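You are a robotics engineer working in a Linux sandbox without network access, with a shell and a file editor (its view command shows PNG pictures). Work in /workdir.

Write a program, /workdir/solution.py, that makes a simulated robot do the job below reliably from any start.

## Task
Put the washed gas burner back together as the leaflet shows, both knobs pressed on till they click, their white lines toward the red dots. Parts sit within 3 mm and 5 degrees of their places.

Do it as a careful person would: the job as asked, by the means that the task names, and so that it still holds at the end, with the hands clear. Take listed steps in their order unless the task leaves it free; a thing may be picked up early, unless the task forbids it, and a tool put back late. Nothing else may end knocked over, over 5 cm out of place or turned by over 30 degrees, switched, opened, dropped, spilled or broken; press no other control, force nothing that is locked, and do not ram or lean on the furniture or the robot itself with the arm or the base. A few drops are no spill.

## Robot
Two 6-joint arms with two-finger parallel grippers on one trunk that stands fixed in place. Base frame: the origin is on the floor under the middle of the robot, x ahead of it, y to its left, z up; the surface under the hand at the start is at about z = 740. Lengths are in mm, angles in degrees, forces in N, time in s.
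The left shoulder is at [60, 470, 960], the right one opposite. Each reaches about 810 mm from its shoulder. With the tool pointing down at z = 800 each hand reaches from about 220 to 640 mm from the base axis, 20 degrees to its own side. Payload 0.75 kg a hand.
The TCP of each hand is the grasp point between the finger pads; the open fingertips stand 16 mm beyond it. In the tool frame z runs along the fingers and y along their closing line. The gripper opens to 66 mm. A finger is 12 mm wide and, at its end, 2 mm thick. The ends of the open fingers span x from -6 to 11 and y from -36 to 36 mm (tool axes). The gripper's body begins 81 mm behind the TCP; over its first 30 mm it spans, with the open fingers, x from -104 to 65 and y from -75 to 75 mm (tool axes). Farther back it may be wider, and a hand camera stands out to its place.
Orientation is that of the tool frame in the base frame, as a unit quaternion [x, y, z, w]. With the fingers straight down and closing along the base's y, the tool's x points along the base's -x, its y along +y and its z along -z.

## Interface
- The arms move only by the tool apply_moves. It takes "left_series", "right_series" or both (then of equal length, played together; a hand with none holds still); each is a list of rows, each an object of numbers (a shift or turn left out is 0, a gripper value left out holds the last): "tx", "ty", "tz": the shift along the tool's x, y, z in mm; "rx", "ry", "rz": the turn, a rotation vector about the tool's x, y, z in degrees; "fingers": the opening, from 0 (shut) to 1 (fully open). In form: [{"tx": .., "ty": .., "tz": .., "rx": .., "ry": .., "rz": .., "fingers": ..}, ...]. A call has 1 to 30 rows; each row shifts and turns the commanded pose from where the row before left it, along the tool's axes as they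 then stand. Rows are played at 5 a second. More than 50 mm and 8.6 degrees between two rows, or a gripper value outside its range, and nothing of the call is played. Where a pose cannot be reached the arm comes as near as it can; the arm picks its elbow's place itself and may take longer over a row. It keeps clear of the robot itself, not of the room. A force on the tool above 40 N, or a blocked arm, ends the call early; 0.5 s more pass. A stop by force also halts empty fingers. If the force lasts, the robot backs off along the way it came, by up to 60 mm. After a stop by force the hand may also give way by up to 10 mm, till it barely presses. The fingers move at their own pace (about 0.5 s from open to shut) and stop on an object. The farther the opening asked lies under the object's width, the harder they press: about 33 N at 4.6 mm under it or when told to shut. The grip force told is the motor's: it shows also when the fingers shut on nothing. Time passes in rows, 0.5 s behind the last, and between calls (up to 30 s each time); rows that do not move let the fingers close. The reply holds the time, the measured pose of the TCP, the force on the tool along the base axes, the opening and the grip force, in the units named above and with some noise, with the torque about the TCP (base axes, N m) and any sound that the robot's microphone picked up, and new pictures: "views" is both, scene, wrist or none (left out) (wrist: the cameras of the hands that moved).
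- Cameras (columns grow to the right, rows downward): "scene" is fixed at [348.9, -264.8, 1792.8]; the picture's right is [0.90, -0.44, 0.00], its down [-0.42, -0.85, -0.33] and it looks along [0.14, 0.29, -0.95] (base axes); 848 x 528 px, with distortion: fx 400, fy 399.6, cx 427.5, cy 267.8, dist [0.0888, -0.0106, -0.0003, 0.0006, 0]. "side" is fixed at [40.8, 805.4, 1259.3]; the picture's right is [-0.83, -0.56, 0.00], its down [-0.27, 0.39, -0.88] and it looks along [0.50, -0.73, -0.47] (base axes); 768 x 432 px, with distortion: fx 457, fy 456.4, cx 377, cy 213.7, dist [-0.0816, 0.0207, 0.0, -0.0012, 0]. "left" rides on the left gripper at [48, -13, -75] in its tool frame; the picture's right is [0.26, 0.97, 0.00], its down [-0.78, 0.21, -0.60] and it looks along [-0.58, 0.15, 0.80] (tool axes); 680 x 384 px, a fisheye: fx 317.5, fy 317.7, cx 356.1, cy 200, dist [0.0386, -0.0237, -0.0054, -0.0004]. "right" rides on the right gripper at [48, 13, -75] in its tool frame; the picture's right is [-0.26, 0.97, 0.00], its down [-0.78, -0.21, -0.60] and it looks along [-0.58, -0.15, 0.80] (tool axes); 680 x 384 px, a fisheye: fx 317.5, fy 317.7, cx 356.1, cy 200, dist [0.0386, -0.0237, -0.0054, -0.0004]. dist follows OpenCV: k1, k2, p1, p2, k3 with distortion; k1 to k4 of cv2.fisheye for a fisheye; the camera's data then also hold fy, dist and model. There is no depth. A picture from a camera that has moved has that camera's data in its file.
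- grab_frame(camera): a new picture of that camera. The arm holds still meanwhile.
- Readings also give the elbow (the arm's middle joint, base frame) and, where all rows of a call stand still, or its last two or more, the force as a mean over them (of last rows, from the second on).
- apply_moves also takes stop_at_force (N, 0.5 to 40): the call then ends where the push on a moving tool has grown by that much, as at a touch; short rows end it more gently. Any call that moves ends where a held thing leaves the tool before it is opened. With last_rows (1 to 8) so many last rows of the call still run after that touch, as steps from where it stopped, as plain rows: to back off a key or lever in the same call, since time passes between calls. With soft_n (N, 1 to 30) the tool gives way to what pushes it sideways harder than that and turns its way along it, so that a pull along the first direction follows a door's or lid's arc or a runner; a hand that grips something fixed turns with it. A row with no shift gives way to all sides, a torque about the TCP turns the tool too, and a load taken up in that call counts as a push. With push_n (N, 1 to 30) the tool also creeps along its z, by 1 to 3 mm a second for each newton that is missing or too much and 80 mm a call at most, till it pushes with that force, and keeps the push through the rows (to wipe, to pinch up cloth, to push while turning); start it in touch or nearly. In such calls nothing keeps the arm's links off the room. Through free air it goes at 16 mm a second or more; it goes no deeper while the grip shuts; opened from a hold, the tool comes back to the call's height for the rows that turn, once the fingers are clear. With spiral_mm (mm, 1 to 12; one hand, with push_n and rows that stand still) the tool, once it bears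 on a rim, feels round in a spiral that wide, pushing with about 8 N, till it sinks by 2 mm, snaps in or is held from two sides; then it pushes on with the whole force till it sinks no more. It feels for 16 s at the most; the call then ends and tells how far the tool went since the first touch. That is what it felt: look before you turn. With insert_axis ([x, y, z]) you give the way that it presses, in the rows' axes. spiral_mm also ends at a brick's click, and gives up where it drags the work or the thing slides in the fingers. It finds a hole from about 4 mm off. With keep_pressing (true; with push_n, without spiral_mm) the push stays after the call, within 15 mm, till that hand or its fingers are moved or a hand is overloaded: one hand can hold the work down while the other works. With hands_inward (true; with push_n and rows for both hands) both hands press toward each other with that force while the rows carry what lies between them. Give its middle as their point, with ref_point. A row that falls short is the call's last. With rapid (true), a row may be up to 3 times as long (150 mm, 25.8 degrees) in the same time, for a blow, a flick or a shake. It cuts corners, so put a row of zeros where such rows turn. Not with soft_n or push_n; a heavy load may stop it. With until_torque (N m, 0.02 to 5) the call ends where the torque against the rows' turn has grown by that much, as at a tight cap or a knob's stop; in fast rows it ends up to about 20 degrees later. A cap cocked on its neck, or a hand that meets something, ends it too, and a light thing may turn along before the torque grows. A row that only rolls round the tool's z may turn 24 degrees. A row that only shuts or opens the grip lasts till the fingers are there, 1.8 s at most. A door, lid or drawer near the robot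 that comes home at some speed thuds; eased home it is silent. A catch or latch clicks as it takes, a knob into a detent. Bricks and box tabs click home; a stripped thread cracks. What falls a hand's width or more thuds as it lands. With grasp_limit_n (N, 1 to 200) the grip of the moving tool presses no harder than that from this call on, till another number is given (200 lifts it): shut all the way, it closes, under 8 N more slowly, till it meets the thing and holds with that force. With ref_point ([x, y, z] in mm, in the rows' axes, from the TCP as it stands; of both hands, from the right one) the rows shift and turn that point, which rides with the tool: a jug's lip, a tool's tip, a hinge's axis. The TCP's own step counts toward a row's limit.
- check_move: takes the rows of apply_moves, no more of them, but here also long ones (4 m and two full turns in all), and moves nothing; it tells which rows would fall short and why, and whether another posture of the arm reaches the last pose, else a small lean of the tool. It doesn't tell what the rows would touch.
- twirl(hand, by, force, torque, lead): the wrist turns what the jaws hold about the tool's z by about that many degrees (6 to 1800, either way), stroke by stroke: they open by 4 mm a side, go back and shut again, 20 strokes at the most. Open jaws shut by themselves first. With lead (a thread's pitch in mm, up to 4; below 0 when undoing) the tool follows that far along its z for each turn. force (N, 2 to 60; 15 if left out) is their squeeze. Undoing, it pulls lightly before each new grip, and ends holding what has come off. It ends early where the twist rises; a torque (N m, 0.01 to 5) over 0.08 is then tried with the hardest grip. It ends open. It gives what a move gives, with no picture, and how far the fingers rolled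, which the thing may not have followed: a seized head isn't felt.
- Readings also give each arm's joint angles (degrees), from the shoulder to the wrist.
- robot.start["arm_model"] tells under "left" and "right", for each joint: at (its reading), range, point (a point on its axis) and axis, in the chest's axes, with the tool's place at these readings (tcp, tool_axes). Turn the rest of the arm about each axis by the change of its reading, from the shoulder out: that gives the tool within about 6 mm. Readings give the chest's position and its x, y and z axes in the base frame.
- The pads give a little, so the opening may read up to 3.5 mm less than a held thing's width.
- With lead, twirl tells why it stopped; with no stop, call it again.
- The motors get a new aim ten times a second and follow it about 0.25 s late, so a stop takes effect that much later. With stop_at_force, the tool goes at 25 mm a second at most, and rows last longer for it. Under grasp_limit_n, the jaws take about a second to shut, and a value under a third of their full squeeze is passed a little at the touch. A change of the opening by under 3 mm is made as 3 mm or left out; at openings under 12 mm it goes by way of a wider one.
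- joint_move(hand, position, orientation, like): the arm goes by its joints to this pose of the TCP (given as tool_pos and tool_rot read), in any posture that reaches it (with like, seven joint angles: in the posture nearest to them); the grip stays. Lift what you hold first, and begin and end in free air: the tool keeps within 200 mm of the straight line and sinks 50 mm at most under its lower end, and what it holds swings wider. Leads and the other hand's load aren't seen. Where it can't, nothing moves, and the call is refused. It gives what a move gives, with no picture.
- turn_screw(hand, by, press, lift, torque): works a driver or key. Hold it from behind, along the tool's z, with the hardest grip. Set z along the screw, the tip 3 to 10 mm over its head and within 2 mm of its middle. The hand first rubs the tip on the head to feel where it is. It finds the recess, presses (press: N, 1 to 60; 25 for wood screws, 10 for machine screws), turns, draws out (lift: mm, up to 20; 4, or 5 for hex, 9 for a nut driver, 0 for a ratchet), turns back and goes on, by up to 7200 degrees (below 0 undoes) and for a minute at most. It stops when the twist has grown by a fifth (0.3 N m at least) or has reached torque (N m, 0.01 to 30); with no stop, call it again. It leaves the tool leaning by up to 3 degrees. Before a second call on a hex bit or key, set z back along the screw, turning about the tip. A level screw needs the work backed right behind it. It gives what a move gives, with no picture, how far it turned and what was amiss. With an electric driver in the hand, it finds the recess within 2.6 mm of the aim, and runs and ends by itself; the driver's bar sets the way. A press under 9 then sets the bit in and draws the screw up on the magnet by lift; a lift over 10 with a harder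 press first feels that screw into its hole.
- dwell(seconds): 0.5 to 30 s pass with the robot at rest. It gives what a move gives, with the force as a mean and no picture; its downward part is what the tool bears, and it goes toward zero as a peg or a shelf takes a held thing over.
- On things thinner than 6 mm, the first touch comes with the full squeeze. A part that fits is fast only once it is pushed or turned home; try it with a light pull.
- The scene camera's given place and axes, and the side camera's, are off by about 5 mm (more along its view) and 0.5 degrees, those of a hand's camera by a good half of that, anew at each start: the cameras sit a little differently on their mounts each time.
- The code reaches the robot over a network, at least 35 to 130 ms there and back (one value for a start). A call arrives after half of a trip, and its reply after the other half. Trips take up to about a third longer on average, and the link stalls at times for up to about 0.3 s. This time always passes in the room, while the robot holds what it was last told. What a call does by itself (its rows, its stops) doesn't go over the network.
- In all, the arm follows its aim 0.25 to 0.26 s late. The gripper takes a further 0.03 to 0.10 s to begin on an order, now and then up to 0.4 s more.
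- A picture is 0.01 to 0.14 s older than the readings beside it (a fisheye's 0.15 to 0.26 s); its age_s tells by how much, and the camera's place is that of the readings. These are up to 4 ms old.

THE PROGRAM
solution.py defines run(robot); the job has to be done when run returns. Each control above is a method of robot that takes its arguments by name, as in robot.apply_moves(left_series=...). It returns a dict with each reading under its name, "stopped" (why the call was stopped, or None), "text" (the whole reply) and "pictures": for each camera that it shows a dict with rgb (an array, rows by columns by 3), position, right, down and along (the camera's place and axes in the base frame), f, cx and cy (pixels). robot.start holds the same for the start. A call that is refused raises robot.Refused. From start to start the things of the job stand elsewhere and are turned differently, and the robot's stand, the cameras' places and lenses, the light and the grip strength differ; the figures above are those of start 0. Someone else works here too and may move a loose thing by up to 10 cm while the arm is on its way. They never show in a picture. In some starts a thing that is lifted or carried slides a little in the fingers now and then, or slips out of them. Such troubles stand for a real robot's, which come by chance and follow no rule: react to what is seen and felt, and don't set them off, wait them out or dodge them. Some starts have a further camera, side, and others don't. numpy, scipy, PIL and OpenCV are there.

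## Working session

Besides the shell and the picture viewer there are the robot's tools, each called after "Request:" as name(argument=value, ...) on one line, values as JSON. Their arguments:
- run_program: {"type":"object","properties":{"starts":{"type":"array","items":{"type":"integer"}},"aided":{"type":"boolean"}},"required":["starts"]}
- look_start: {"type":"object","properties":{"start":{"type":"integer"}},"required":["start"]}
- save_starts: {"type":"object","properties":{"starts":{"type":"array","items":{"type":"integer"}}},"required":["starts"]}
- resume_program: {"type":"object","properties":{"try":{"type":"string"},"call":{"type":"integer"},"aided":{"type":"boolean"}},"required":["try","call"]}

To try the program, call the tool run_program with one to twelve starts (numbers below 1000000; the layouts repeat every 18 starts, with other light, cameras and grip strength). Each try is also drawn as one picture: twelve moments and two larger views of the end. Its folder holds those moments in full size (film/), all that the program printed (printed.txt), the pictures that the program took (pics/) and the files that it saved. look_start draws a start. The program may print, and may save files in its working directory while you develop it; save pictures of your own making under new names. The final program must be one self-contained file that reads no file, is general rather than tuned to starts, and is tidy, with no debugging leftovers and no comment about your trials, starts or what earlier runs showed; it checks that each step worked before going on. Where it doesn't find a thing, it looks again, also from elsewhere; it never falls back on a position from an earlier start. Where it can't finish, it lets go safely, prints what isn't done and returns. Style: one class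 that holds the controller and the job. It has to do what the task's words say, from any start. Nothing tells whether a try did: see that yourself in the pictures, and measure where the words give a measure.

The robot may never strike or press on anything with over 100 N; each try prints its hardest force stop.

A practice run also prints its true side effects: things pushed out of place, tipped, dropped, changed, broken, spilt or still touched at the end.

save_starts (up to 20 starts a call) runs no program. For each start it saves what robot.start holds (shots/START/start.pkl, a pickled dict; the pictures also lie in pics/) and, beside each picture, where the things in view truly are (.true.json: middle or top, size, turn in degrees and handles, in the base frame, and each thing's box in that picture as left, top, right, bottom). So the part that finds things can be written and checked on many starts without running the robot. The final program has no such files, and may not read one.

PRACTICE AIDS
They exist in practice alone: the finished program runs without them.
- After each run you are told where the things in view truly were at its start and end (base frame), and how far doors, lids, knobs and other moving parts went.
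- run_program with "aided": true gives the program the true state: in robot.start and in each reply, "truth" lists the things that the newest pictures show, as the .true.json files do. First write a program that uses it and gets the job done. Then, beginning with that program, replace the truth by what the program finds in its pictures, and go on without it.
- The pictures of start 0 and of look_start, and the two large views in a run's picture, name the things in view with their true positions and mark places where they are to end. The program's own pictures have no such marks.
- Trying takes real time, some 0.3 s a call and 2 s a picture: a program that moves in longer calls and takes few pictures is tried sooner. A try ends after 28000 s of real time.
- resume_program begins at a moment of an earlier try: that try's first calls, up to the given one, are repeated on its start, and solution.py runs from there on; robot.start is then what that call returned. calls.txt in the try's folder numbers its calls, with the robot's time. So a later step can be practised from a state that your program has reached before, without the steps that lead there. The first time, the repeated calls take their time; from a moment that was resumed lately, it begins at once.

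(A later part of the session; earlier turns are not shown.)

```bash
cd /workdir; cat src/a_geometry.py src/b_shapes.py
```

```text
"""Puts the washed gas burner back together in the order of its leaflet.

Lengths are in mm and angles in degrees. A pose is a 4 x 4 matrix, a twist is a shift followed by
a rotation vector, and the covariance of a pose is that of a twist in the thing's own axes.
Things are found and measured by laying the outlines of their shapes on the edges in a picture.
"""
from contextlib import suppress
from itertools import chain, product
from types import SimpleNamespace as Record

import cv2
import numpy as np
from scipy.spatial import cKDTree
from scipy.spatial.transform import Rotation

# ------------------------------------------------------------------------------------------ poses


def shift(*xyz):
    xyz = np.asarray(xyz[0] if len(xyz) == 1 else xyz, float)
    pose = np.tile(np.eye(4), xyz.shape[:-1] + (1, 1))
    pose[..., :3, 3] = xyz
    return pose


def turn(axis, degrees):
    angle = np.radians(degrees)
    i, j = {'x': (1, 2), 'y': (2, 0), 'z': (0, 1)}[axis]
    pose = np.tile(np.eye(4), np.shape(angle) + (1, 1))
    pose[..., i, i] = pose[..., j, j] = np.cos(angle)
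    pose[..., j, i], pose[..., i, j] = np.sin(angle), -np.sin(angle)
    return pose


def twist(vector):
    vector = np.asarray(vector, float)
    pose = shift(vector[..., :3])
    pose[..., :3, :3] = Rotation.from_rotvec(vector[..., 3:], degrees=True).as_matrix()
    return pose


def untwist(pose):
    spin = Rotation.from_matrix(pose[..., :3, :3]).as_rotvec(degrees=True)
    return np.concatenate([pose[..., :3, 3], spin], -1)


def between(first, second):
    """The second pose in the axes of the first."""
    return np.linalg.inv(first) @ second


def apply(pose, points):
    """Points (n x 3) carried by one pose or by each of many."""
    return points @ np.swapaxes(pose[..., :3, :3], -1, -2) + pose[..., None, :3, 3]


def spread(sigmas, frame=np.eye(4)):
    """Covariance of a pose that is uncertain along and about the axes of a frame given in it."""
    carry = untwist(frame @ twist(1e-4 * np.diag(sigmas)) @ np.linalg.inv(frame)) / 1e-4
    return carry.T @ carry


def unit(vectors):
    return vectors / (np.linalg.norm(vectors, axis=-1, keepdims=True) + 1e-12)


def ramp(value, low, high):
    return np.clip((value - low) / (high - low), 0, 1)


def tilt(pose):
    return np.degrees(np.arccos(np.clip(pose[..., 2, 2], -1, 1)))


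def heading(pose):
    return np.degrees(np.arctan2(pose[1, 0] - pose[0, 1], pose[0, 0] + pose[1, 1]))


def middle(kind, pose):
    return pose[:3, :3] @ kind.middle + pose[:3, 3]


def level_axes(kind, pose):
    """Axes like the robot's at the lowest level of a part, given in the part's own."""
    foot = *middle(kind, pose)[:2], apply(pose, kind.points)[:, 2].min()
    return between(pose, shift(foot))


def likeliest(cov, misses):
    """Where in a plane to try next for a hole, given the doubt about it and the tries that missed."""
    spots = np.array(list(product(np.arange(-7, 7.1, 0.25), repeat=2)))
    chances = np.exp(-0.5 * np.sum(spots @ np.linalg.inv(cov) * spots, 1))
    for miss in misses:
        chances *= 1 - 0.85 * np.exp(-0.5 * np.sum((spots - miss) ** 2, 1))
    return spots[chances.argmax()]


def pointing(yaw, lean):
    """A tool that points down, its camera at the rear, leaning forward along that yaw."""
    return turn('z', yaw) @ turn('y', 180 - np.asarray(lean, float))


# ------------------------------------------------------------------------------------------- arms

SHOULDERS = {'left': np.array([60., 470, 960]), 'right': np.array([60., -470, 960])}
JOINT_SIGNS = {'left': np.array([-1, 1, 1, -1, 1, -1]), 'right': np.ones(6)}
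UPPER_ARM, ELBOW_OFFSET, FOREARM, HAND_LENGTH = 300, 59.55, 300, 199.8
LOWEST_JOINTS = np.array([-120, -70, 23, -150, 8, -168])
HIGHEST_JOINTS = np.array([120, 66, 155, 150, 122, 168])
JOINT_SAG = np.array([0, 0.135, 0.075, 0.25, 0.2, 0])        # per mm that a degree lifts the hand
JOINT_PLAY = np.array([0.1, 0.05, 0.36, 0.1, 0.13, 0.1])     # friction, to either side
JOINT_DRAG = np.array([0, 0.085, 0, 0, 0, 0])                # more friction, per mm as above

# The hand in the tool's axes. A finger's sections are z, x from, x to, y from and y to (outward
# from half the opening); the boxes of the body are x from, x to, half of y, z from and z to.
FINGER = np.array([(-84, -36, 29, 8, 28), (-57, -28, 25, 6.5, 27), (-49, -24.6, 26.8, 6, 27),
                   (-44, -23, 25.4, 5.6, 27), (-41, -22, 22, 5.4, 27), (-40, -21.6, 21, 5.3, 21.6),
                   (16.2, -2.5, 8.1, 0, 2)])
HAND_BODY = np.array([(-35, 32, 75, -112, -74), (40, 64, 26, -100, -60),
                      (-104, -35, 26, -130, -82), (-42, 42, 40, -240, -110)])
PAD = shift(3, 0, 9)   # the place on the fingers that is laid against a part


def forward(hand, joints):
    q = np.moveaxis(joints, -1, 0)
    return (shift(SHOULDERS[hand]) @ turn('z', q[0]) @ turn('y', q[1])
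            @ shift(ELBOW_OFFSET, 0, UPPER_ARM) @ turn('y', q[2]) @ shift(0, 0, FOREARM)
            @ turn('z', q[3]) @ turn('y', q[4]) @ turn('z', q[5]) @ shift(0, 0, HAND_LENGTH))


def backward(hand, tool):
    """Joint angles for tool poses; beyond reach the elbow comes out straight."""
    wrist = tool[..., :3, 3] - HAND_LENGTH * tool[..., :3, 2] - SHOULDERS[hand]
    x, y, z = np.moveaxis(wrist, -1, 0)
    upper, bend = np.hypot(UPPER_ARM, ELBOW_OFFSET), np.arctan2(ELBOW_OFFSET, UPPER_ARM)
    span = np.clip(np.linalg.norm(wrist, axis=-1), 50, upper + FOREARM - 1e-6)
    rise = np.arccos((upper ** 2 + span ** 2 - FOREARM ** 2) / (2 * upper * span))
    fold = np.arccos((span ** 2 - upper ** 2 - FOREARM ** 2) / (2 * upper * FOREARM))
    arm = np.degrees([np.arctan2(y, x), np.arctan2(np.hypot(x, y), z) - rise - bend, fold + bend])
    rest = between(turn('z', arm[0]) @ turn('y', arm[1] + arm[2]), tool)
    return np.stack([*arm, np.degrees(np.arctan2(rest[..., 1, 2], rest[..., 0, 2])), tilt(rest),
                     np.degrees(np.arctan2(rest[..., 2, 1], -rest[..., 2, 0]))], -1)


def jacobian(hand, joints, depth=0):
    """How far a point on the tool's axis moves along x, y and z for a degree of each joint."""
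    tools = forward(hand, joints[..., None, :] + 1e-3 * np.vstack([np.zeros(6), np.eye(6)]))
    points = (tools @ (0, 0, depth, 1))[..., :3]
    return np.swapaxes(points[..., 1:, :] - points[..., :1, :], -1, -2) / 1e-3


def lags(hand, joints):
    """By how much the commands lead the joints for the arm's weight, and for their friction."""
    levers = jacobian(hand, joints, -110)[..., 2, :]
    return JOINT_SAG * levers, JOINT_PLAY + JOINT_DRAG * np.abs(levers)


def strain(joints):
    """How awkward a posture is; infinite where the arm cannot take it."""
    margin = np.minimum(joints - LOWEST_JOINTS, HIGHEST_JOINTS - joints)
    cost = (ramp(margin, 14, 0) ** 2).sum(-1) + 2 * ramp(joints[..., 2], 70, 30) ** 2
    cost += (joints[..., 3] / 90) ** 2 + 2 * ramp(joints[..., 4], 28, 8) ** 2
    cost += 0.3 * (joints[..., 5] / 150) ** 2
    return np.where(margin.min(-1) > 0, cost, np.inf)


def clearance(tools, points, inner, outer, load=None):
    """The least gap between the points and the hand at each tool pose.

    The fingers count at all openings from inner to outer. A load is the pose of a held part in
    the tool's axes and the two corners of the box that it fills.
    """
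    centres = tools[:, :3, 3]
    near = np.all((points > centres.min(0) - 170) & (points < centres.max(0) + 170), 1)
    local = apply(np.linalg.inv(tools), np.vstack([points[near], (0, 0, -1e4)])).astype(np.float32)
    x, y, z = local[..., 0], np.abs(local[..., 1]), local[..., 2]
    x0, x1, _, y1 = (np.interp(z, FINGER[:, 0], column) for column in FINGER.T[1:])
    gap = np.maximum.reduce([x0 - x, x - x1, inner / 2 - y, y - y1 - outer / 2,
                             z - FINGER[-1, 0], FINGER[0, 0] - z])
    for x0, x1, half, z0, z1 in HAND_BODY:
        gap = np.minimum(gap, np.maximum.reduce([x0 - x, x - x1, y - half, z0 - z, z - z1]))
    if load is not None:
        pose, low, high = load
        own = apply(np.linalg.inv(pose), local)
        gap = np.minimum(gap, np.maximum(low - own, own - high).max(-1))
    return gap.min(1)


def hand_corners(opening):
    """The corners of the hand in the tool's axes, those of the fingertips last."""
    body = [(x, side * half, z) for x0, x1, half, z0, z1 in HAND_BODY
            for x, side, z in product((x0, x1), (1, -1), (z0, z1))]
    fingers = [(x, side * (opening / 2 + y1), z) for z, x0, x1, _, y1 in FINGER
               for x, side in product((x0, x1), (1, -1))]
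    return np.array(body + fingers)


# ----------------------------------------------------------------------------------------- shapes


def solid(rings, look, closed=False):
    """A mesh of quads through a stack of rings of points; look names its colour, if it counts."""
    count, size, _ = rings.shape
    i, j = np.mgrid[:count if closed else count - 1, :size]
    up, on = (i + 1) % count * size, (j + 1) % size
    quads = np.stack([i * size + j, i * size + on, up + on, up + j], -1).reshape(-1, 4)
    points = rings.reshape(-1, 3)
    corners = points[quads]
    normals = unit(np.cross(corners[:, 2] - corners[:, 0], corners[:, 3] - corners[:, 1]))
    faces = {(a, b): face for face, quad in enumerate(quads.tolist())
             for a, b in zip(quad, quad[1:] + quad[:1])}
    edges = [(a, b, face, faces[b, a]) for (a, b), face in faces.items()
             if a < b and (b, a) in faces]
    return Record(points=points, quads=quads, normals=normals, edges=np.array(edges), look=look)


def lathe(profile, look, at=(0, 0, 0), sides=32, hollow=False):
    """A round solid; its profile (radius, height) runs outward, up and inward again."""
    if not hollow:
        profile = [(1e-3, profile[0][1]), *profile, (1e-3, profile[-1][1])]
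    radius, height = np.array(profile, float).T[..., None]
    angle = np.arange(sides) * 2 * np.pi / sides
    radius = radius * (1 + (np.pi / sides) ** 2 / 3)
    rings = np.stack([radius * np.cos(angle), radius * np.sin(angle), height + 0 * angle], -1)
    return solid(rings + at, look, hollow)


def slab(sections, half, look, pose=np.eye(4)):
    """A plate in the x-z plane; each section is a left and a right corner (x, z), bottom first."""
    rings = np.array([[(a, -half, b), (c, -half, d), (c, half, d), (a, half, b)]
                      for a, b, c, d in sections], float)
    ends = [ring.mean(0) + 1e-3 * (ring - ring.mean(0)) for ring in rings[[0, -1]]]
    return solid(apply(pose, np.array([ends[0], *rings, ends[1]])), look)


def box(x0, x1, half, z0, z1, look, pose=np.eye(4)):
    return slab([(x0, z0, x1, z0), (x0, z1, x1, z1)], half, look, pose)


def basin(profile, half_x, half_y, look):
    """A solid with rounded corners; its profile (radius of the corners, height) runs upward."""
    angles = np.radians([90 * side + angle for side in range(4)
                         for angle in (*np.zeros(7), 22.5, 45, 67.5)])
    corners = np.array([(1, -1), (1, 1), (-1, 1), (-1, -1), (1, -1)]) * (half_x, half_y)
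    shares = np.minimum(np.arange(10) / 6, 1)[:, None]
    spine = np.vstack([a + shares * (b - a) for a, b in zip(corners, corners[1:])])
    outward = np.stack([np.cos(angles), np.sin(angles)], -1)
    rings = [np.c_[spine + radius * outward, np.full(40, z)] for radius, z in profile]
    return solid(np.array([rings[0] * (1e-3, 1e-3, 1), *rings, rings[-1] * (1e-3, 1e-3, 1)]), look)


def dot(radius, at, look):
    return lathe([(radius, 0.1), (radius, 0.12)], look, at, 16)


def cloud(shape, spacing=6):
    """Points spread over the faces of a shape."""
    patches = []
    for mesh in shape:
        for a, b, c, d in mesh.points[mesh.quads]:
            u, v = (np.linspace(0, 1, int(max(map(np.linalg.norm, sides)) / spacing * 1.5) + 2)
                    for sides in ((b - a, c - d), (d - a, c - b)))
            low, high = a + u[:, None] * (b - a), d + u[:, None] * (c - d)
            patches.append((low + v[:, None, None] * (high - low)).reshape(-1, 3))
    points = np.vstack(patches)
    points = points[np.argsort(-points[:, 2] - 0.1 * np.hypot(*points.T[:2]))]
    return points[np.unique(np.round(points / spacing), axis=0, return_index=True)[1]]


def hand_points(opening):
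    """Points spread over the hand, in the tool's axes."""
    z, x0, x1, y0, y1 = FINGER.T + opening / 2 * np.array([0, 0, 0, 1, 1])[:, None]
    rings = np.array([(x0, y0, z), (x1, y0, z), (x1, y1, z), (x0, y1, z)]).transpose(2, 0, 1)
    finger = cloud([solid(rings, None)], 8)
    body = cloud([box(*row, None) for row in HAND_BODY], 22)
    return np.vstack([finger, finger * (1, -1, 1), body])


def holds(width, room, contact, leans, yaws=(0,), back=0.0, toll=0.0, risk=0.0):
    """Ways to hold a part, one for each lean and yaw about a contact frame in the part's axes.

    The room is left beside the part as the fingers come, and a shallow hold stays back from the
    contact. The risk counts against taking the part so, and the toll against fitting it so.
    """
    return [Record(width=width, opening=width + 2 * room, toll=toll, risk=risk,
                   tool=contact @ pointing(yaw, lean) @ shift(0, 0, -back) @ np.linalg.inv(PAD))
            for yaw in yaws for lean in leans]


def kind(name, shape, ways, entry, guided, falls, release=-2, spins=range(0, 360, 15),
         marks=None, turns=(0,)):
    """A kind of part.

    Its grasps are tool poses in its axes: a row for each way to hold it, a column for each spin
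    about its axis. At the entry's height above its seat it can first touch, below the guided
    height it is surely in, and the hand takes it down to the release height at most. The falls
    are the angles by which it can lie tipped over. Upright it is known by its marks, and it may
    stand at each of the turns.
    """
    points, spins = cloud(shape, 4), turn('z', np.array(spins))
    low, high = points.min(0), points.max(0)
    for way in ways:
        x, y, z = (apply(np.linalg.inv(way.tool), points) - PAD[:3, 3]).T
        way.approach = max(32, 20 - z[(np.abs(x) < 20) & (np.abs(y) < way.opening / 2 + 9)].min())
    fallen = []
    for fall in falls:
        tipped = turn('x', fall) @ shift(-(low + high) / 2)
        angles = np.arange(0, 1 if fall == 180 else 360, 15)
        fallen.append(shift(0, 0, -apply(tipped, points)[:, 2].min()) @ turn('z', angles) @ tipped)
    return Record(name=name, shape=shape, points=cloud(shape), skin=cKDTree(points), low=low,
                  high=high, middle=(low + high) / 2, holds=ways, spins=spins,
                  grasps=np.array([spins @ way.tool for way in ways]), entry=entry, guided=guided,
                  release=release, marks=marks or shape, upright=turn('z', np.array(turns)),
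                  fallen=fallen)


TABLE = 740.0          # heights in the robot's frame
TRAY_FLOOR = 744.0
PLATE = 810.0

# The base's axes start in the middle of the burner, on the plate; x leads away from the knobs.
SOCKETS = [turn('z', angle) @ shift(98, 0, 0) for angle in (315, 225, 45, 135)]
NOZZLES = [shift(0, y, 20.2) for y in (-15, 15)]
SPINDLES = [shift(-138, y, 0) for y in (-55, 55)]
BASE_BODY = [box(-170, 110, 115, -62, 0, None)]
BASE = [lathe([(35, 0), (35, 13.7), (32, 14), (32, 20.2)], None),
        *(box(-13.25, 13.25, 7.8, 0, 17.35, 'dark', at) for at in SOCKETS),
        *(lathe([(3.7, 0), (3.7, 10.7), (3.1, 11.3)], 'brass', at[:3, 3], 16) for at in NOZZLES),
        *(lathe([(2.85, 0), (2.85, 13.1), (2.25, 13.7)], 'brass', at[:3, 3], 16)
          for at in SPINDLES),
        *(dot(3.7, at[:3, 3] + (28, 0, 0), 'red') for at in SPINDLES),
        *(dot(1.7, (at @ turn('z', angle) @ shift(28.1, 0, 0))[:3, 3], 'dark')
          for at in SPINDLES for angle in (90, 135))]
GAS_INLET = [box(110, 135, 9, -50, -30, None, shift(0, -70, 0))]
HOLDER = [box(-14, 14, 8.5, 0, 18.5, None)]
TRAY = [basin([(12, 0), (18, 9), (18, 11), (17, 12)], 147, 117, 'cream')]
TRAY_RIM = [*(box(x - 3, x + 3, 135, 11, 13, None) for x in (-162, 162)),
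            *(box(-165, 165, 3, 11, 13, None, shift(0, y, 0)) for y in (-132, 132))]
LEAFLET = [box(0, 2, 212, 0, 300, 'white', turn('y', 29.5))]
ROBOT_STAND = [box(175, 190, 590, 780, 848, None)]

LEANS = (-50, -35, -20, -10, 0, 10, 20, 28, 35, 42, 48, 54)
LYING_LEANS = (-42, -36, 0, 20, 36, 42, 48, 54)
FEW_LEANS = (-35, -20, 0, 15, 30, 45)
FLAT_LEANS = (-110, -90, -75, -62, 62, 75, 90, 110)
EDGE_LEANS = (-56, -50, -44, -38, 44, 50, 56)
UPWARD_LEANS = (-150, -120, 120, 150, 180)
OVER = turn('x', 180)
NEVER = np.inf         # the toll of a hold that only serves to turn a part over or to pass it on

BOWL = kind('drip bowl',
            [lathe([(35.5, 0), (62.7, 0), (75, 15.6), (75, 17), (73, 17), (61.7, 2.4),
                    (35.5, 2.4)], 'dark', sides=48, hollow=True)],
            holds(2, 4.5, shift(0, 70.2, 11.5) @ turn('x', -28), (-15, 0, 15), (0, 180)),
            entry=20.2, guided=7, falls=[])
TUBE = kind('mixer tube',
            [lathe([(7.2, 0), (7.9, 0.7), (7.9, 21.3), (7.2, 22), (5.5, 22), (4.2, 20.5)], 'brass',
                   sides=24), dot(4.2, (0, 0, 20.5), 'dark')],
            [*holds(15.8, 6, shift(0, 0, 15.5), LEANS),
             *holds(15.8, 4, shift(0, 0, 15.5), LEANS, back=3.5, toll=3),
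             *holds(15.8, 4, shift(0, 0, 6.5) @ OVER, LYING_LEANS, back=3.5, toll=NEVER),
             *holds(15.8, 4, shift(0, 0, 11), (-90, 70, 110), back=3, toll=NEVER),
             *holds(22, 4, shift(0, 0, 11) @ turn('x', 90), (-20, 0, 20), back=3, toll=NEVER,
                    risk=4)],
            entry=11.3, guided=6, falls=[90, 180])
HEAD_DOTS = [dot(3.7, turn('z', angle)[:3, 0] * 41.3 + (0, 0, 35.3), 'dark')
             for angle in range(0, 360, 60)]
HEAD = kind('burner head',
            [lathe([(32.8, 0), (32.8, 34.7), (50, 34.7), (50, 35.3), (33, 35.3), (33, 40), (32, 41),
                    (30, 41), (29, 40), (29, 35.3), (12.1, 35.3), (12.1, 52.1), (11.2, 53)],
                   'steel', sides=40), *HEAD_DOTS],
            holds(24.2, 6, shift(0, 0, 49), LEANS), entry=30, guided=4.5, falls=[63.6],
            marks=HEAD_DOTS, turns=range(0, 60, 6))
RING = kind('flame ring',
            [lathe([(33.3, 0), (51, 0), (51, 7.7), (46.9, 12.5), (33.3, 12.5)], 'brass', sides=48,
                   hollow=True)],
            [*holds(17.7, 5, shift(0, 42.15, 13.2), LEANS, (0, 180)),
             *holds(17.7, 5, shift(0, 42.15, 1) @ OVER, FEW_LEANS, toll=NEVER)],
            entry=6, guided=4.4, falls=[180], release=1.5)
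CROWN = kind('burner crown', [lathe([(19, 0), (19, 25.2), (18.2, 26)], 'brass')],
             [*holds(38, 5, shift(0, 0, 20), LEANS),
              *holds(38, 5, shift(0, 0, 9), (*FLAT_LEANS, *UPWARD_LEANS), toll=NEVER)],
             entry=17.7, guided=9, falls=[90])
CAP = kind('burner cap',
           [lathe([(11.2, 0), (11.2, 7.9), (20.5, 7.9), (22, 9.4), (22, 14.3), (20.3, 16)],
                  'dark')],
           [*holds(44, 6, shift(0, 0, 13), LEANS),
            *holds(22.4, 6, shift(0, 0, -2) @ OVER, FEW_LEANS, toll=NEVER)],
           entry=8, guided=3.8, falls=[40, 180])
PRONG_NECKS = [(20, 0, 12, 90), (20, 0, 35, 90), (20, 0, 58, 90), (14, -32, 84, 0)]
PRONG_TOP = [(-10, 73.4, 10, 73.4), (-10, 73.41, 10, 87.8), (-10, 73.42, 4.6, 93),
             (-10.01, 73.43, -10, 92.2), (-56, 80.7, -56, 89.6)]
PRONG = kind('pan prong', [slab([(-10, 0, 10, 0), *PRONG_TOP], 4.35, 'dark')],
             [*holds(8.7, 8, shift(0, 0, 42), LEANS + FLAT_LEANS, (180,)),
              *holds(8.7, 8, shift(0, 0, 42), LEANS + FLAT_LEANS, toll=3),
              *holds(8.7, 8, shift(0, 0, 62), LEANS + FLAT_LEANS, (180,), toll=3),
              *holds(8.7, 8, shift(-1, 0, 81), LEANS + FLAT_LEANS, (0, 180), toll=7, risk=3),
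              *holds(8.7, 8, shift(-38, 0, 85), LEANS + FLAT_LEANS, (0, 180), toll=NEVER, risk=3),
              *holds(8.7, 8, shift(0, 0, 10), UPWARD_LEANS, (0, 180), toll=NEVER),
              *holds(20, 7, shift(0, 0, 40), EDGE_LEANS + FLAT_LEANS, (90, 270), toll=1),
              *holds(20, 7, shift(0, 0, 33), (38, *EDGE_LEANS, *FLAT_LEANS), (90, 270), toll=2),
              *holds(20, 7, shift(0, 0, 58), FLAT_LEANS, (90, 270), toll=4),
              *(way for side, (width, x, z, yaw) in product((90, -90), PRONG_NECKS)
                for way in holds(width, 5, shift(x, 0, z) @ turn('x', side) @ shift(0, 0, 5.3),
                                 FEW_LEANS, (yaw, yaw + 180), toll=9, risk=8))],
             entry=17.4, guided=9, falls=[90, -90], spins=[0], turns=range(-102, -77, 6),
             marks=[slab([(-10, 19, 10, 19), *PRONG_TOP], 4.35, 'dark')])
KNOB_LINE = [box(0.2, 13.6, 1.6, 24, 24.15, 'white')]
KNOB = kind('knob', [lathe([(19, 0), (19, 3.9), (15.5, 4.9), (15, 21.1), (13.6, 24)], 'dark')],
            [*holds(30.5, 6, shift(0, 0, 17), LEANS),
             *holds(38, 5, shift(0, 0, 2), (*FLAT_LEANS, *UPWARD_LEANS), toll=NEVER)],
            entry=13.7, guided=9, falls=[103, 180], release=-12)
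KEYED = (PRONG, KNOB)   # these have to sit at one heading
```

```bash
cd /workdir; cat src/c_vision.py
```

```text
# ----------------------------------------------------------------------------------------- vision

BLUR = 0.4         # pixels by which all edges of a thing may seem to lie too far in or out
ROUGHNESS = 0.25   # mm by which a shape may differ from its thing; nearby, that is many pixels


def camera_pose(shot):
    pose = shift(shot['position'])
    left, _, right = np.linalg.svd(np.array([shot['right'], shot['down'], shot['along']]).T)
    pose[:3, :3] = left @ right
    return pose


def develop(shot, pose):
    """A picture ready for measuring, with its colours balanced and the camera's pose."""
    rgb = shot['rgb'].astype(np.float32)
    plain = rgb[(rgb.min(2) > 25) & (rgb.max(2) < 245)][::7]
    rgb /= np.median(plain / plain.mean(1, keepdims=True), 0)
    rgb = cv2.GaussianBlur(rgb, (0, 0), 0.6)
    free = np.zeros(rgb.shape[:2], np.uint8)
    free[4:-4, 4:-4] = 1
    fisheye = shot.get('model') == 'fisheye'
    if fisheye:
        rows, columns = np.indices(free.shape)
        free[np.hypot(columns - shot['cx'], rows - shot['cy']) > shot['f']] = 0
    return Record(rgb=rgb, tones=tones(rgb), free=free, pose=pose, fisheye=fisheye,
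                  focal=np.array([shot['f'], shot.get('fy', shot['f'])]),
                  centre=np.array([shot['cx'], shot['cy']]),
                  bend=[float(k) for k in shot.get('dist', np.zeros(5))])


def tones(rgb):
    """For each look, a measure that is high on things of that look."""
    red, green, blue = np.moveaxis(rgb, -1, 0)
    total = np.maximum(red + green + blue, 0) + 45
    brass = 3 * (0.6 * red + 0.4 * green - blue) / total
    dark = -np.log(total + 30) - np.minimum(brass, 0.35)
    steel = -3 * np.minimum(brass, 0.4)
    return dict(dark=dark, white=-dark, brass=brass, steel=steel, cream=-0.7 * steel - 0.7 * dark,
                red=4 * (red - green) / total)


def project(picture, points):
    """The pixels of points that are given in the camera's axes."""
    x, y, z = np.moveaxis(points, -1, 0)
    k = picture.bend
    if picture.fisheye:
        radius = np.sqrt(x * x + y * y) + 1e-9
        angle = np.arctan2(radius, z)
        s = angle * angle
        scale = angle * (1 + s * (k[0] + s * (k[1] + s * (k[2] + s * k[3])))) / radius
        u, v = x * scale, y * scale
    else:
        z = np.maximum(z, 1)
        x, y = x / z, y / z
        s = np.minimum(x * x + y * y, 2.5)
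        scale = 1 + s * (k[0] + s * (k[1] + s * k[4]))
        u = x * scale + 2 * k[2] * x * y + k[3] * (s + 2 * x * x)
        v = y * scale + 2 * k[3] * x * y + k[2] * (s + 2 * y * y)
    return np.stack([u, v], -1) * picture.focal + picture.centre


def pixel(image, uv):
    column, row = np.moveaxis((uv + 0.5).astype(np.int32), -1, 0)
    return image[np.clip(row, 0, image.shape[0] - 1), np.clip(column, 0, image.shape[1] - 1)]


def mask_fingers(picture, mount, opening):
    """Takes what the fingers cover out of a hand's picture."""
    covered = np.zeros_like(picture.free)
    levels = np.union1d(FINGER[:, 0], np.arange(-70, 16, 14))
    sections = np.array([np.interp(levels, FINGER[:, 0], column) for column in FINGER.T]).T
    for side, k, part in product((1, -1), range(len(levels) - 1), range(4)):
        corners = [(x, side * (opening / 2 + y0 + (y1 - y0) * share / 4), z)
                   for z, x0, x1, y0, y1 in sections[k:k + 2]
                   for x, share in product((x0, x1), (part, part + 1))]
        uv = project(picture, apply(np.linalg.inv(mount), np.array(corners)))
        cv2.fillConvexPoly(covered, cv2.convexHull(np.round(uv).astype(np.int32)), 1)
    picture.free[cv2.dilate(covered, np.ones((7, 7), np.uint8)) > 0] = 0


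def hides(mesh, eye, points, slack=0.0):
    """Which of the points the mesh hides from the eye."""
    corners, rays = mesh.points - eye, points - eye
    middle = corners.mean(0)
    radius = np.linalg.norm(corners - middle, axis=1).max()
    near = np.linalg.norm(np.cross(unit(rays), middle), axis=1) < radius
    if near.any():
        depth = np.sum(mesh.normals * corners[mesh.quads[:, 0]], 1)
        quads, rays = corners[mesh.quads[depth < 0]], rays[near]
        walls = np.cross(quads, np.roll(quads, -1, 1))
        hit = rays @ mesh.normals[depth < 0].T < depth[depth < 0] - slack
        for k in range(4):
            hit &= rays @ walls[:, k].T <= 0
        near[near] = hit.any(1)
    return near


def outline(picture, shape, pose, spacing=3.0, others=()):
    """Points on the outline of a shape at a pose, with the way outward at each of them.

    The others are pairs of a shape and its pose. Points that they hide are left out, and so are
    those that have something of the same look behind them.
    """
    eye, step = between(pose, picture.pose)[:3, 3], spacing / picture.focal[0]
    found = []
    for index, mesh in enumerate(shape):
        if mesh.look:
            front = np.sum(mesh.normals * (eye - mesh.points[mesh.quads[:, 0]]), 1) > 0
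            edges = mesh.edges[front[mesh.edges[:, 2]] != front[mesh.edges[:, 3]]]
            a, b = mesh.points[np.where(front[edges[:, 2:3]], edges[:, :2], edges[:, 1::-1]).T]
            lengths = np.linalg.norm(unit(a - eye) - unit(b - eye), axis=1)
            ends = np.cumsum(lengths)
            along = np.arange(step / 2, lengths.sum(), step)
            k = np.minimum(np.searchsorted(ends, along), len(ends) - 1)
            points = b[k] + (a - b)[k] * ((ends[k] - along) / lengths[k])[:, None]
            found.append((points, unit(np.cross((b - a)[k], eye - points)), np.full(len(k), index)))
    points, outward, meshes = map(np.concatenate, zip(*found))
    looks = np.array([str(mesh.look) for mesh in shape])[meshes]
    grain = np.linalg.norm(points - eye, axis=1)[:, None] / picture.focal[0]
    keep = np.ones(len(points), bool)
    for things, at, margins in [(shape, pose, (1.2,)), *((*other, (1.2, 5)) for other in others)]:
        into = between(at, pose)
        own_eye = apply(into, eye[None])[0]
        for mesh, margin in product(things, margins):
            alike = (looks == mesh.look)[:, None]
            if margin < 2 or alike.any():
                rays = apply(into, points + outward * grain * margin) - own_eye
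                keep &= ~hides(mesh, own_eye, own_eye + rays * np.where(alike, 3, 1), 0.3)
    return Record(points=points[keep], outward=outward[keep], meshes=meshes[keep],
                  looks=looks[keep])


def subset(samples, keep):
    return Record(**{name: values[keep] for name, values in vars(samples).items()})


def contrast(picture, samples, poses, probe):
    """How each outline point stands out at each of many poses, from -1 to 1; NaN where unseen."""
    views = between(picture.pose, poses)
    inner, outer = (project(picture, apply(views, samples.points + way * samples.outward))
                    for way in (-probe, probe))
    result = np.zeros(inner.shape[:2], np.float32)
    for look in set(samples.looks):
        own, tone = samples.looks == look, picture.tones[look]
        result[:, own] = pixel(tone, inner[:, own]) - pixel(tone, outer[:, own])
    seen = pixel(picture.free, inner) & pixel(picture.free, outer)
    return np.where(seen, np.clip(result / 0.35, -1, 1), np.nan)


def agreement(contrasts):
    """The mean contrast of an outline, lowered where much of it is unseen."""
    seen = np.isfinite(contrasts).sum(1)
    return np.nansum(contrasts, 1) / (0.7 * seen + 0.3 * contrasts.shape[1] + 1e-9)


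def nearest_edges(picture, uv, normals, looks, reach):
    """How far along each normal the fitting edge lies, in pixels, and how strong it is."""
    offsets = np.arange(-reach - 3, reach + 3.01, 0.25)
    lines = (uv[:, None] + normals[:, None] * offsets[:, None]).astype(np.float32)
    across = (normals[:, None, ::-1] * (0.8, -0.8)).astype(np.float32)
    rgb = sum(cv2.remap(picture.rgb, lines + k * across, None, cv2.INTER_CUBIC)
              for k in (-1, 0, 1)) / 3
    tone, offsets = tones(rgb), offsets[10:-10]

    def at(values, k):
        return values[:, 10 + k:values.shape[1] - 10 + k]

    def drop(look):
        return at(tone[look], -5) - at(tone[look], 5)

    slope = np.linalg.norm(at(rgb, -3) - at(rgb, 3), axis=2)
    slope /= 0.577 * rgb.sum(2).mean(1, keepdims=True) + 25
    behind, inside = at(tone['brass'], 7), np.maximum(at(tone['brass'], -5), at(tone['brass'], -10))
    gates = dict(dark=0.25 + 0.75 * ramp(drop('dark'), -0.03, 0.08),
                 brass=ramp(behind, 0.65, 0.35) * (0.3 + 0.7 * ramp(inside - behind, 0, 0.2)),
                 red=ramp(drop('red'), 0, 0.16), white=ramp(drop('white'), 0, 0.2),
                 cream=0.1 + 0.9 * ramp(drop('cream') + drop('white'), -0.05, 0.15),
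                 steel=0.5 + 0.5 * ramp(drop('steel'), -0.06, 0.18))
    gate = sum(values * (looks == look)[:, None] for look, values in gates.items())
    merit = np.sqrt(np.minimum(slope, 0.35)) * gate * np.exp(-0.5 * (offsets / reach) ** 2)
    merit = merit[:, 1:-1] * (slope[:, 1:-1] >= slope[:, :-2]) * (slope[:, 1:-1] > slope[:, 2:])
    i, j = np.arange(len(uv)), merit.argmax(1) + 1
    before, peak, after = slope[i, j - 1], slope[i, j], slope[i, j + 1]
    fine = np.clip(0.5 * (before - after) / (before - 2 * peak + after - 1e-9), -1, 1)
    return offsets[j] + 0.25 * fine, peak * gate[i, j] * (merit.max(1) > 0)


def flow(picture, pose, points):
    """The pixels of a thing's points, and how they move with each component of a twist."""
    poses = between(picture.pose, pose) @ twist(1e-2 * np.vstack([np.zeros(6), np.eye(6)]))
    uv = project(picture, apply(poses, points))
    return uv[0], np.moveaxis(uv[1:] - uv[0], 0, -1) / 1e-2


def fit(picture, shape, expected, cov, start=None, others=(), reaches=(5, 3, 2, 1.5)):
    """The pose that best agrees both with the picture and with what was expected.

    Blur may swell or shrink the whole outline, so that counts for nothing. The quality is the
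    share of the visible outline that lies on an edge.
    """
    pose, prior = expected if start is None else start, np.linalg.inv(cov)
    for reach in reaches:
        samples = outline(picture, shape, pose, others=others)
        uv, motion = flow(picture, pose, samples.points)
        keep = pixel(picture.free, uv) > 0
        if keep.sum() < 8:
            return Record(pose=expected, cov=cov, quality=0.0, count=0)
        samples, uv, motion = subset(samples, keep), uv[keep], motion[keep]
        sight = samples.points - between(pose, picture.pose)[:3, 3]
        tangents = unit((motion[..., :3] @ np.cross(sight, samples.outward)[..., None])[..., 0])
        normals = tangents[:, ::-1] * (1, -1)
        rates = (normals[:, None] @ motion)[:, 0]
        way = np.sign(np.sum(rates[:, :3] * samples.outward, 1))[:, None]
        coarse = np.hypot(1, ROUGHNESS * picture.focal[0] / np.linalg.norm(sight, axis=1))[:, None]
        normals, rates = normals * way * coarse, rates * way / coarse
        offsets, strength = nearest_edges(picture, uv, normals, samples.looks, reach)
        misses, away = offsets, untwist(between(expected, pose))
        for _ in range(6):
            weights = ramp(strength, 0.03, 0.15) / (1 + (misses / (0.3 * reach)) ** 2) ** 2
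            swell = weights / (weights.sum() + BLUR ** -2)
            weighted = (rates - swell @ rates) * weights[:, None]
            info = weighted.T @ rates
            step = np.linalg.solve(info + prior, weighted.T @ offsets - prior @ away)
            misses = offsets - rates @ step
            misses -= swell @ misses
        pose = pose @ twist(step)
    good = (np.abs(misses) < 1) & (strength > 0.05)
    return Record(pose=pose, cov=np.linalg.inv(info + prior), quality=good.mean(), count=len(good),
                  uv=uv + normals * (rates @ step)[:, None], good=good,  #D
                  info=info, pull=rates.T @ (weights * misses))


def match_marks(picture, shape, expected, cov, start, others=()):
    """Moves a pose so that each separate mark of the shape lands on its match nearby."""
    pose, prior = start, np.linalg.inv(cov)
    for span in (14, 7):
        samples = outline(picture, shape, pose, 2, others)
        uv, motion = flow(picture, pose, samples.points)
        normals = 1.5 * unit((motion[..., :3] @ samples.outward[..., None])[..., 0])
        moves = np.array(list(product(range(-span, span + 1), repeat=2)))
        marks = []
        for mesh in set(samples.meshes):
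            own = (samples.meshes == mesh) & (pixel(picture.free, uv) > 0)
            if own.sum() >= 8 and np.linalg.norm(normals[own].mean(0)) < 0.5:
                tone, moved = picture.tones[shape[mesh].look], uv[own] + moves[:, None]
                steps = pixel(tone, moved - normals[own]) - pixel(tone, moved + normals[own])
                merit = np.clip(steps, -0.3, 0.3).mean(1)
                if merit.max() > 0.08:
                    marks.append(np.r_[samples.points[own].mean(0), moves[merit.argmax()]])
        if len(marks) < 2:
            break
        centres, moves = np.hsplit(np.array(marks), [3])
        seen = flow(picture, pose, centres)[0] + moves
        for scale in (10, 8, 6, 4, 3, 2, 2):
            uv, motion = flow(picture, pose, centres)
            rates = motion.reshape(-1, 6)
            weights = np.repeat(1 / (1 + np.sum((seen - uv) ** 2, 1) / scale ** 2), 2)
            pull = rates.T @ (weights * (seen - uv).ravel()) - prior @ untwist(between(expected, pose))
            pose = pose @ twist(np.linalg.solve(rates.T @ (rates * weights[:, None]) + prior, pull))
    return pose


def scan(picture, shape, stances, centre, extent, step, count=4):
    """The best places for a shape within a rectangle, as pairs of agreement and pose.

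    A stance is the shape's pose at x = y = 0, which gives its height and how it is turned.
    """
    axes = (np.arange(c - e, c + e + 1, step) for c, e in zip(centre, extent))
    spots = np.stack(np.meshgrid(*axes, [stances[0][2, 3]]), -1).reshape(-1, 3)
    uv = project(picture, apply(np.linalg.inv(picture.pose), spots))
    spots = spots[np.all((uv > -30) & (uv < np.array(picture.free.shape[::-1]) + 30), 1)]
    cells = np.round(unit(spots - picture.pose[:3, 3]) / 0.2) @ (1, 100, 0)
    size = np.ptp(np.vstack([mesh.points for mesh in shape]), axis=0).max()
    found = []
    for cell, stance in product(np.unique(cells), stances):
        poses = shift(spots[cells == cell] * (1, 1, 0)) @ stance
        middle = shift(*spots[cells == cell].mean(0)[:2], 0) @ stance
        grain = np.linalg.norm((middle - picture.pose)[:3, 3]) / picture.focal[0]
        samples = outline(picture, shape, middle, max(1.5, size / grain / 80))
        probe = max(0.8 * step, 1.2 * grain)
        for used, kept in ((11, max(40, len(poses) // 12)), (90, 12)):
            some = subset(samples, np.s_[::len(samples.points) // used + 1])
            merit = agreement(contrast(picture, some, poses, probe))
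            best = np.argsort(-merit)[:kept]
            poses = poses[best]
        found += zip(merit[best], poses)
    places = []
    for merit, pose in sorted(found, key=lambda place: -place[0])[:400]:
        if all(np.linalg.norm((pose - other)[:2, 3]) > 0.4 * size for _, other in places):
            places.append((merit, pose))
    return places[:count]


def hunt(picture, shape, expected, cov, others=(), tries=3):
    """Like fit, for a thing that may be far off: starts from the best of many poses drawn by cov."""
    random = np.random.default_rng(0)
    draws = random.multivariate_normal(np.zeros(6), cov, 3000)
    samples = outline(picture, shape, expected, 2, others)
    samples = subset(samples, np.s_[::len(samples.points) // 150 + 1])
    size = np.ptp(shape[0].points, axis=0).max()
    for share, kept in ((0.35, 60), (0.15, 60), (0, tries)):
        merit = agreement(contrast(picture, samples, expected @ twist(draws), 0.5 + share * size / 8))
        draws = draws[np.argsort(-merit)[:kept]]
        if share:
            draws = np.repeat(draws, 25, 0) + share * random.multivariate_normal(np.zeros(6), cov, 25 * kept)
    results = [fit(picture, shape, expected, cov, start, others)
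               for start in [expected, *(expected @ twist(draws))]]
    return max(results, key=lambda result: result.quality * result.count ** 0.25)


def read_line(picture, pose, others):
    """By how much a knob is turned from a pose, going by its white line; None if none shows."""
    poses = pose @ turn('z', np.arange(0, 360, 2))
    merits = agreement(contrast(picture, outline(picture, KNOB_LINE, pose, 1), poses, 1))
    if merits.max() < 0.5:
        return None
    cov = spread([1, 1, 0.1, 0.1, 0.1, 10])
    line = fit(picture, KNOB_LINE, poses[merits.argmax()], cov, None, others, (3, 2, 1.5))
    return heading(between(pose, line.pose)) if line.quality > 0.5 else None
```

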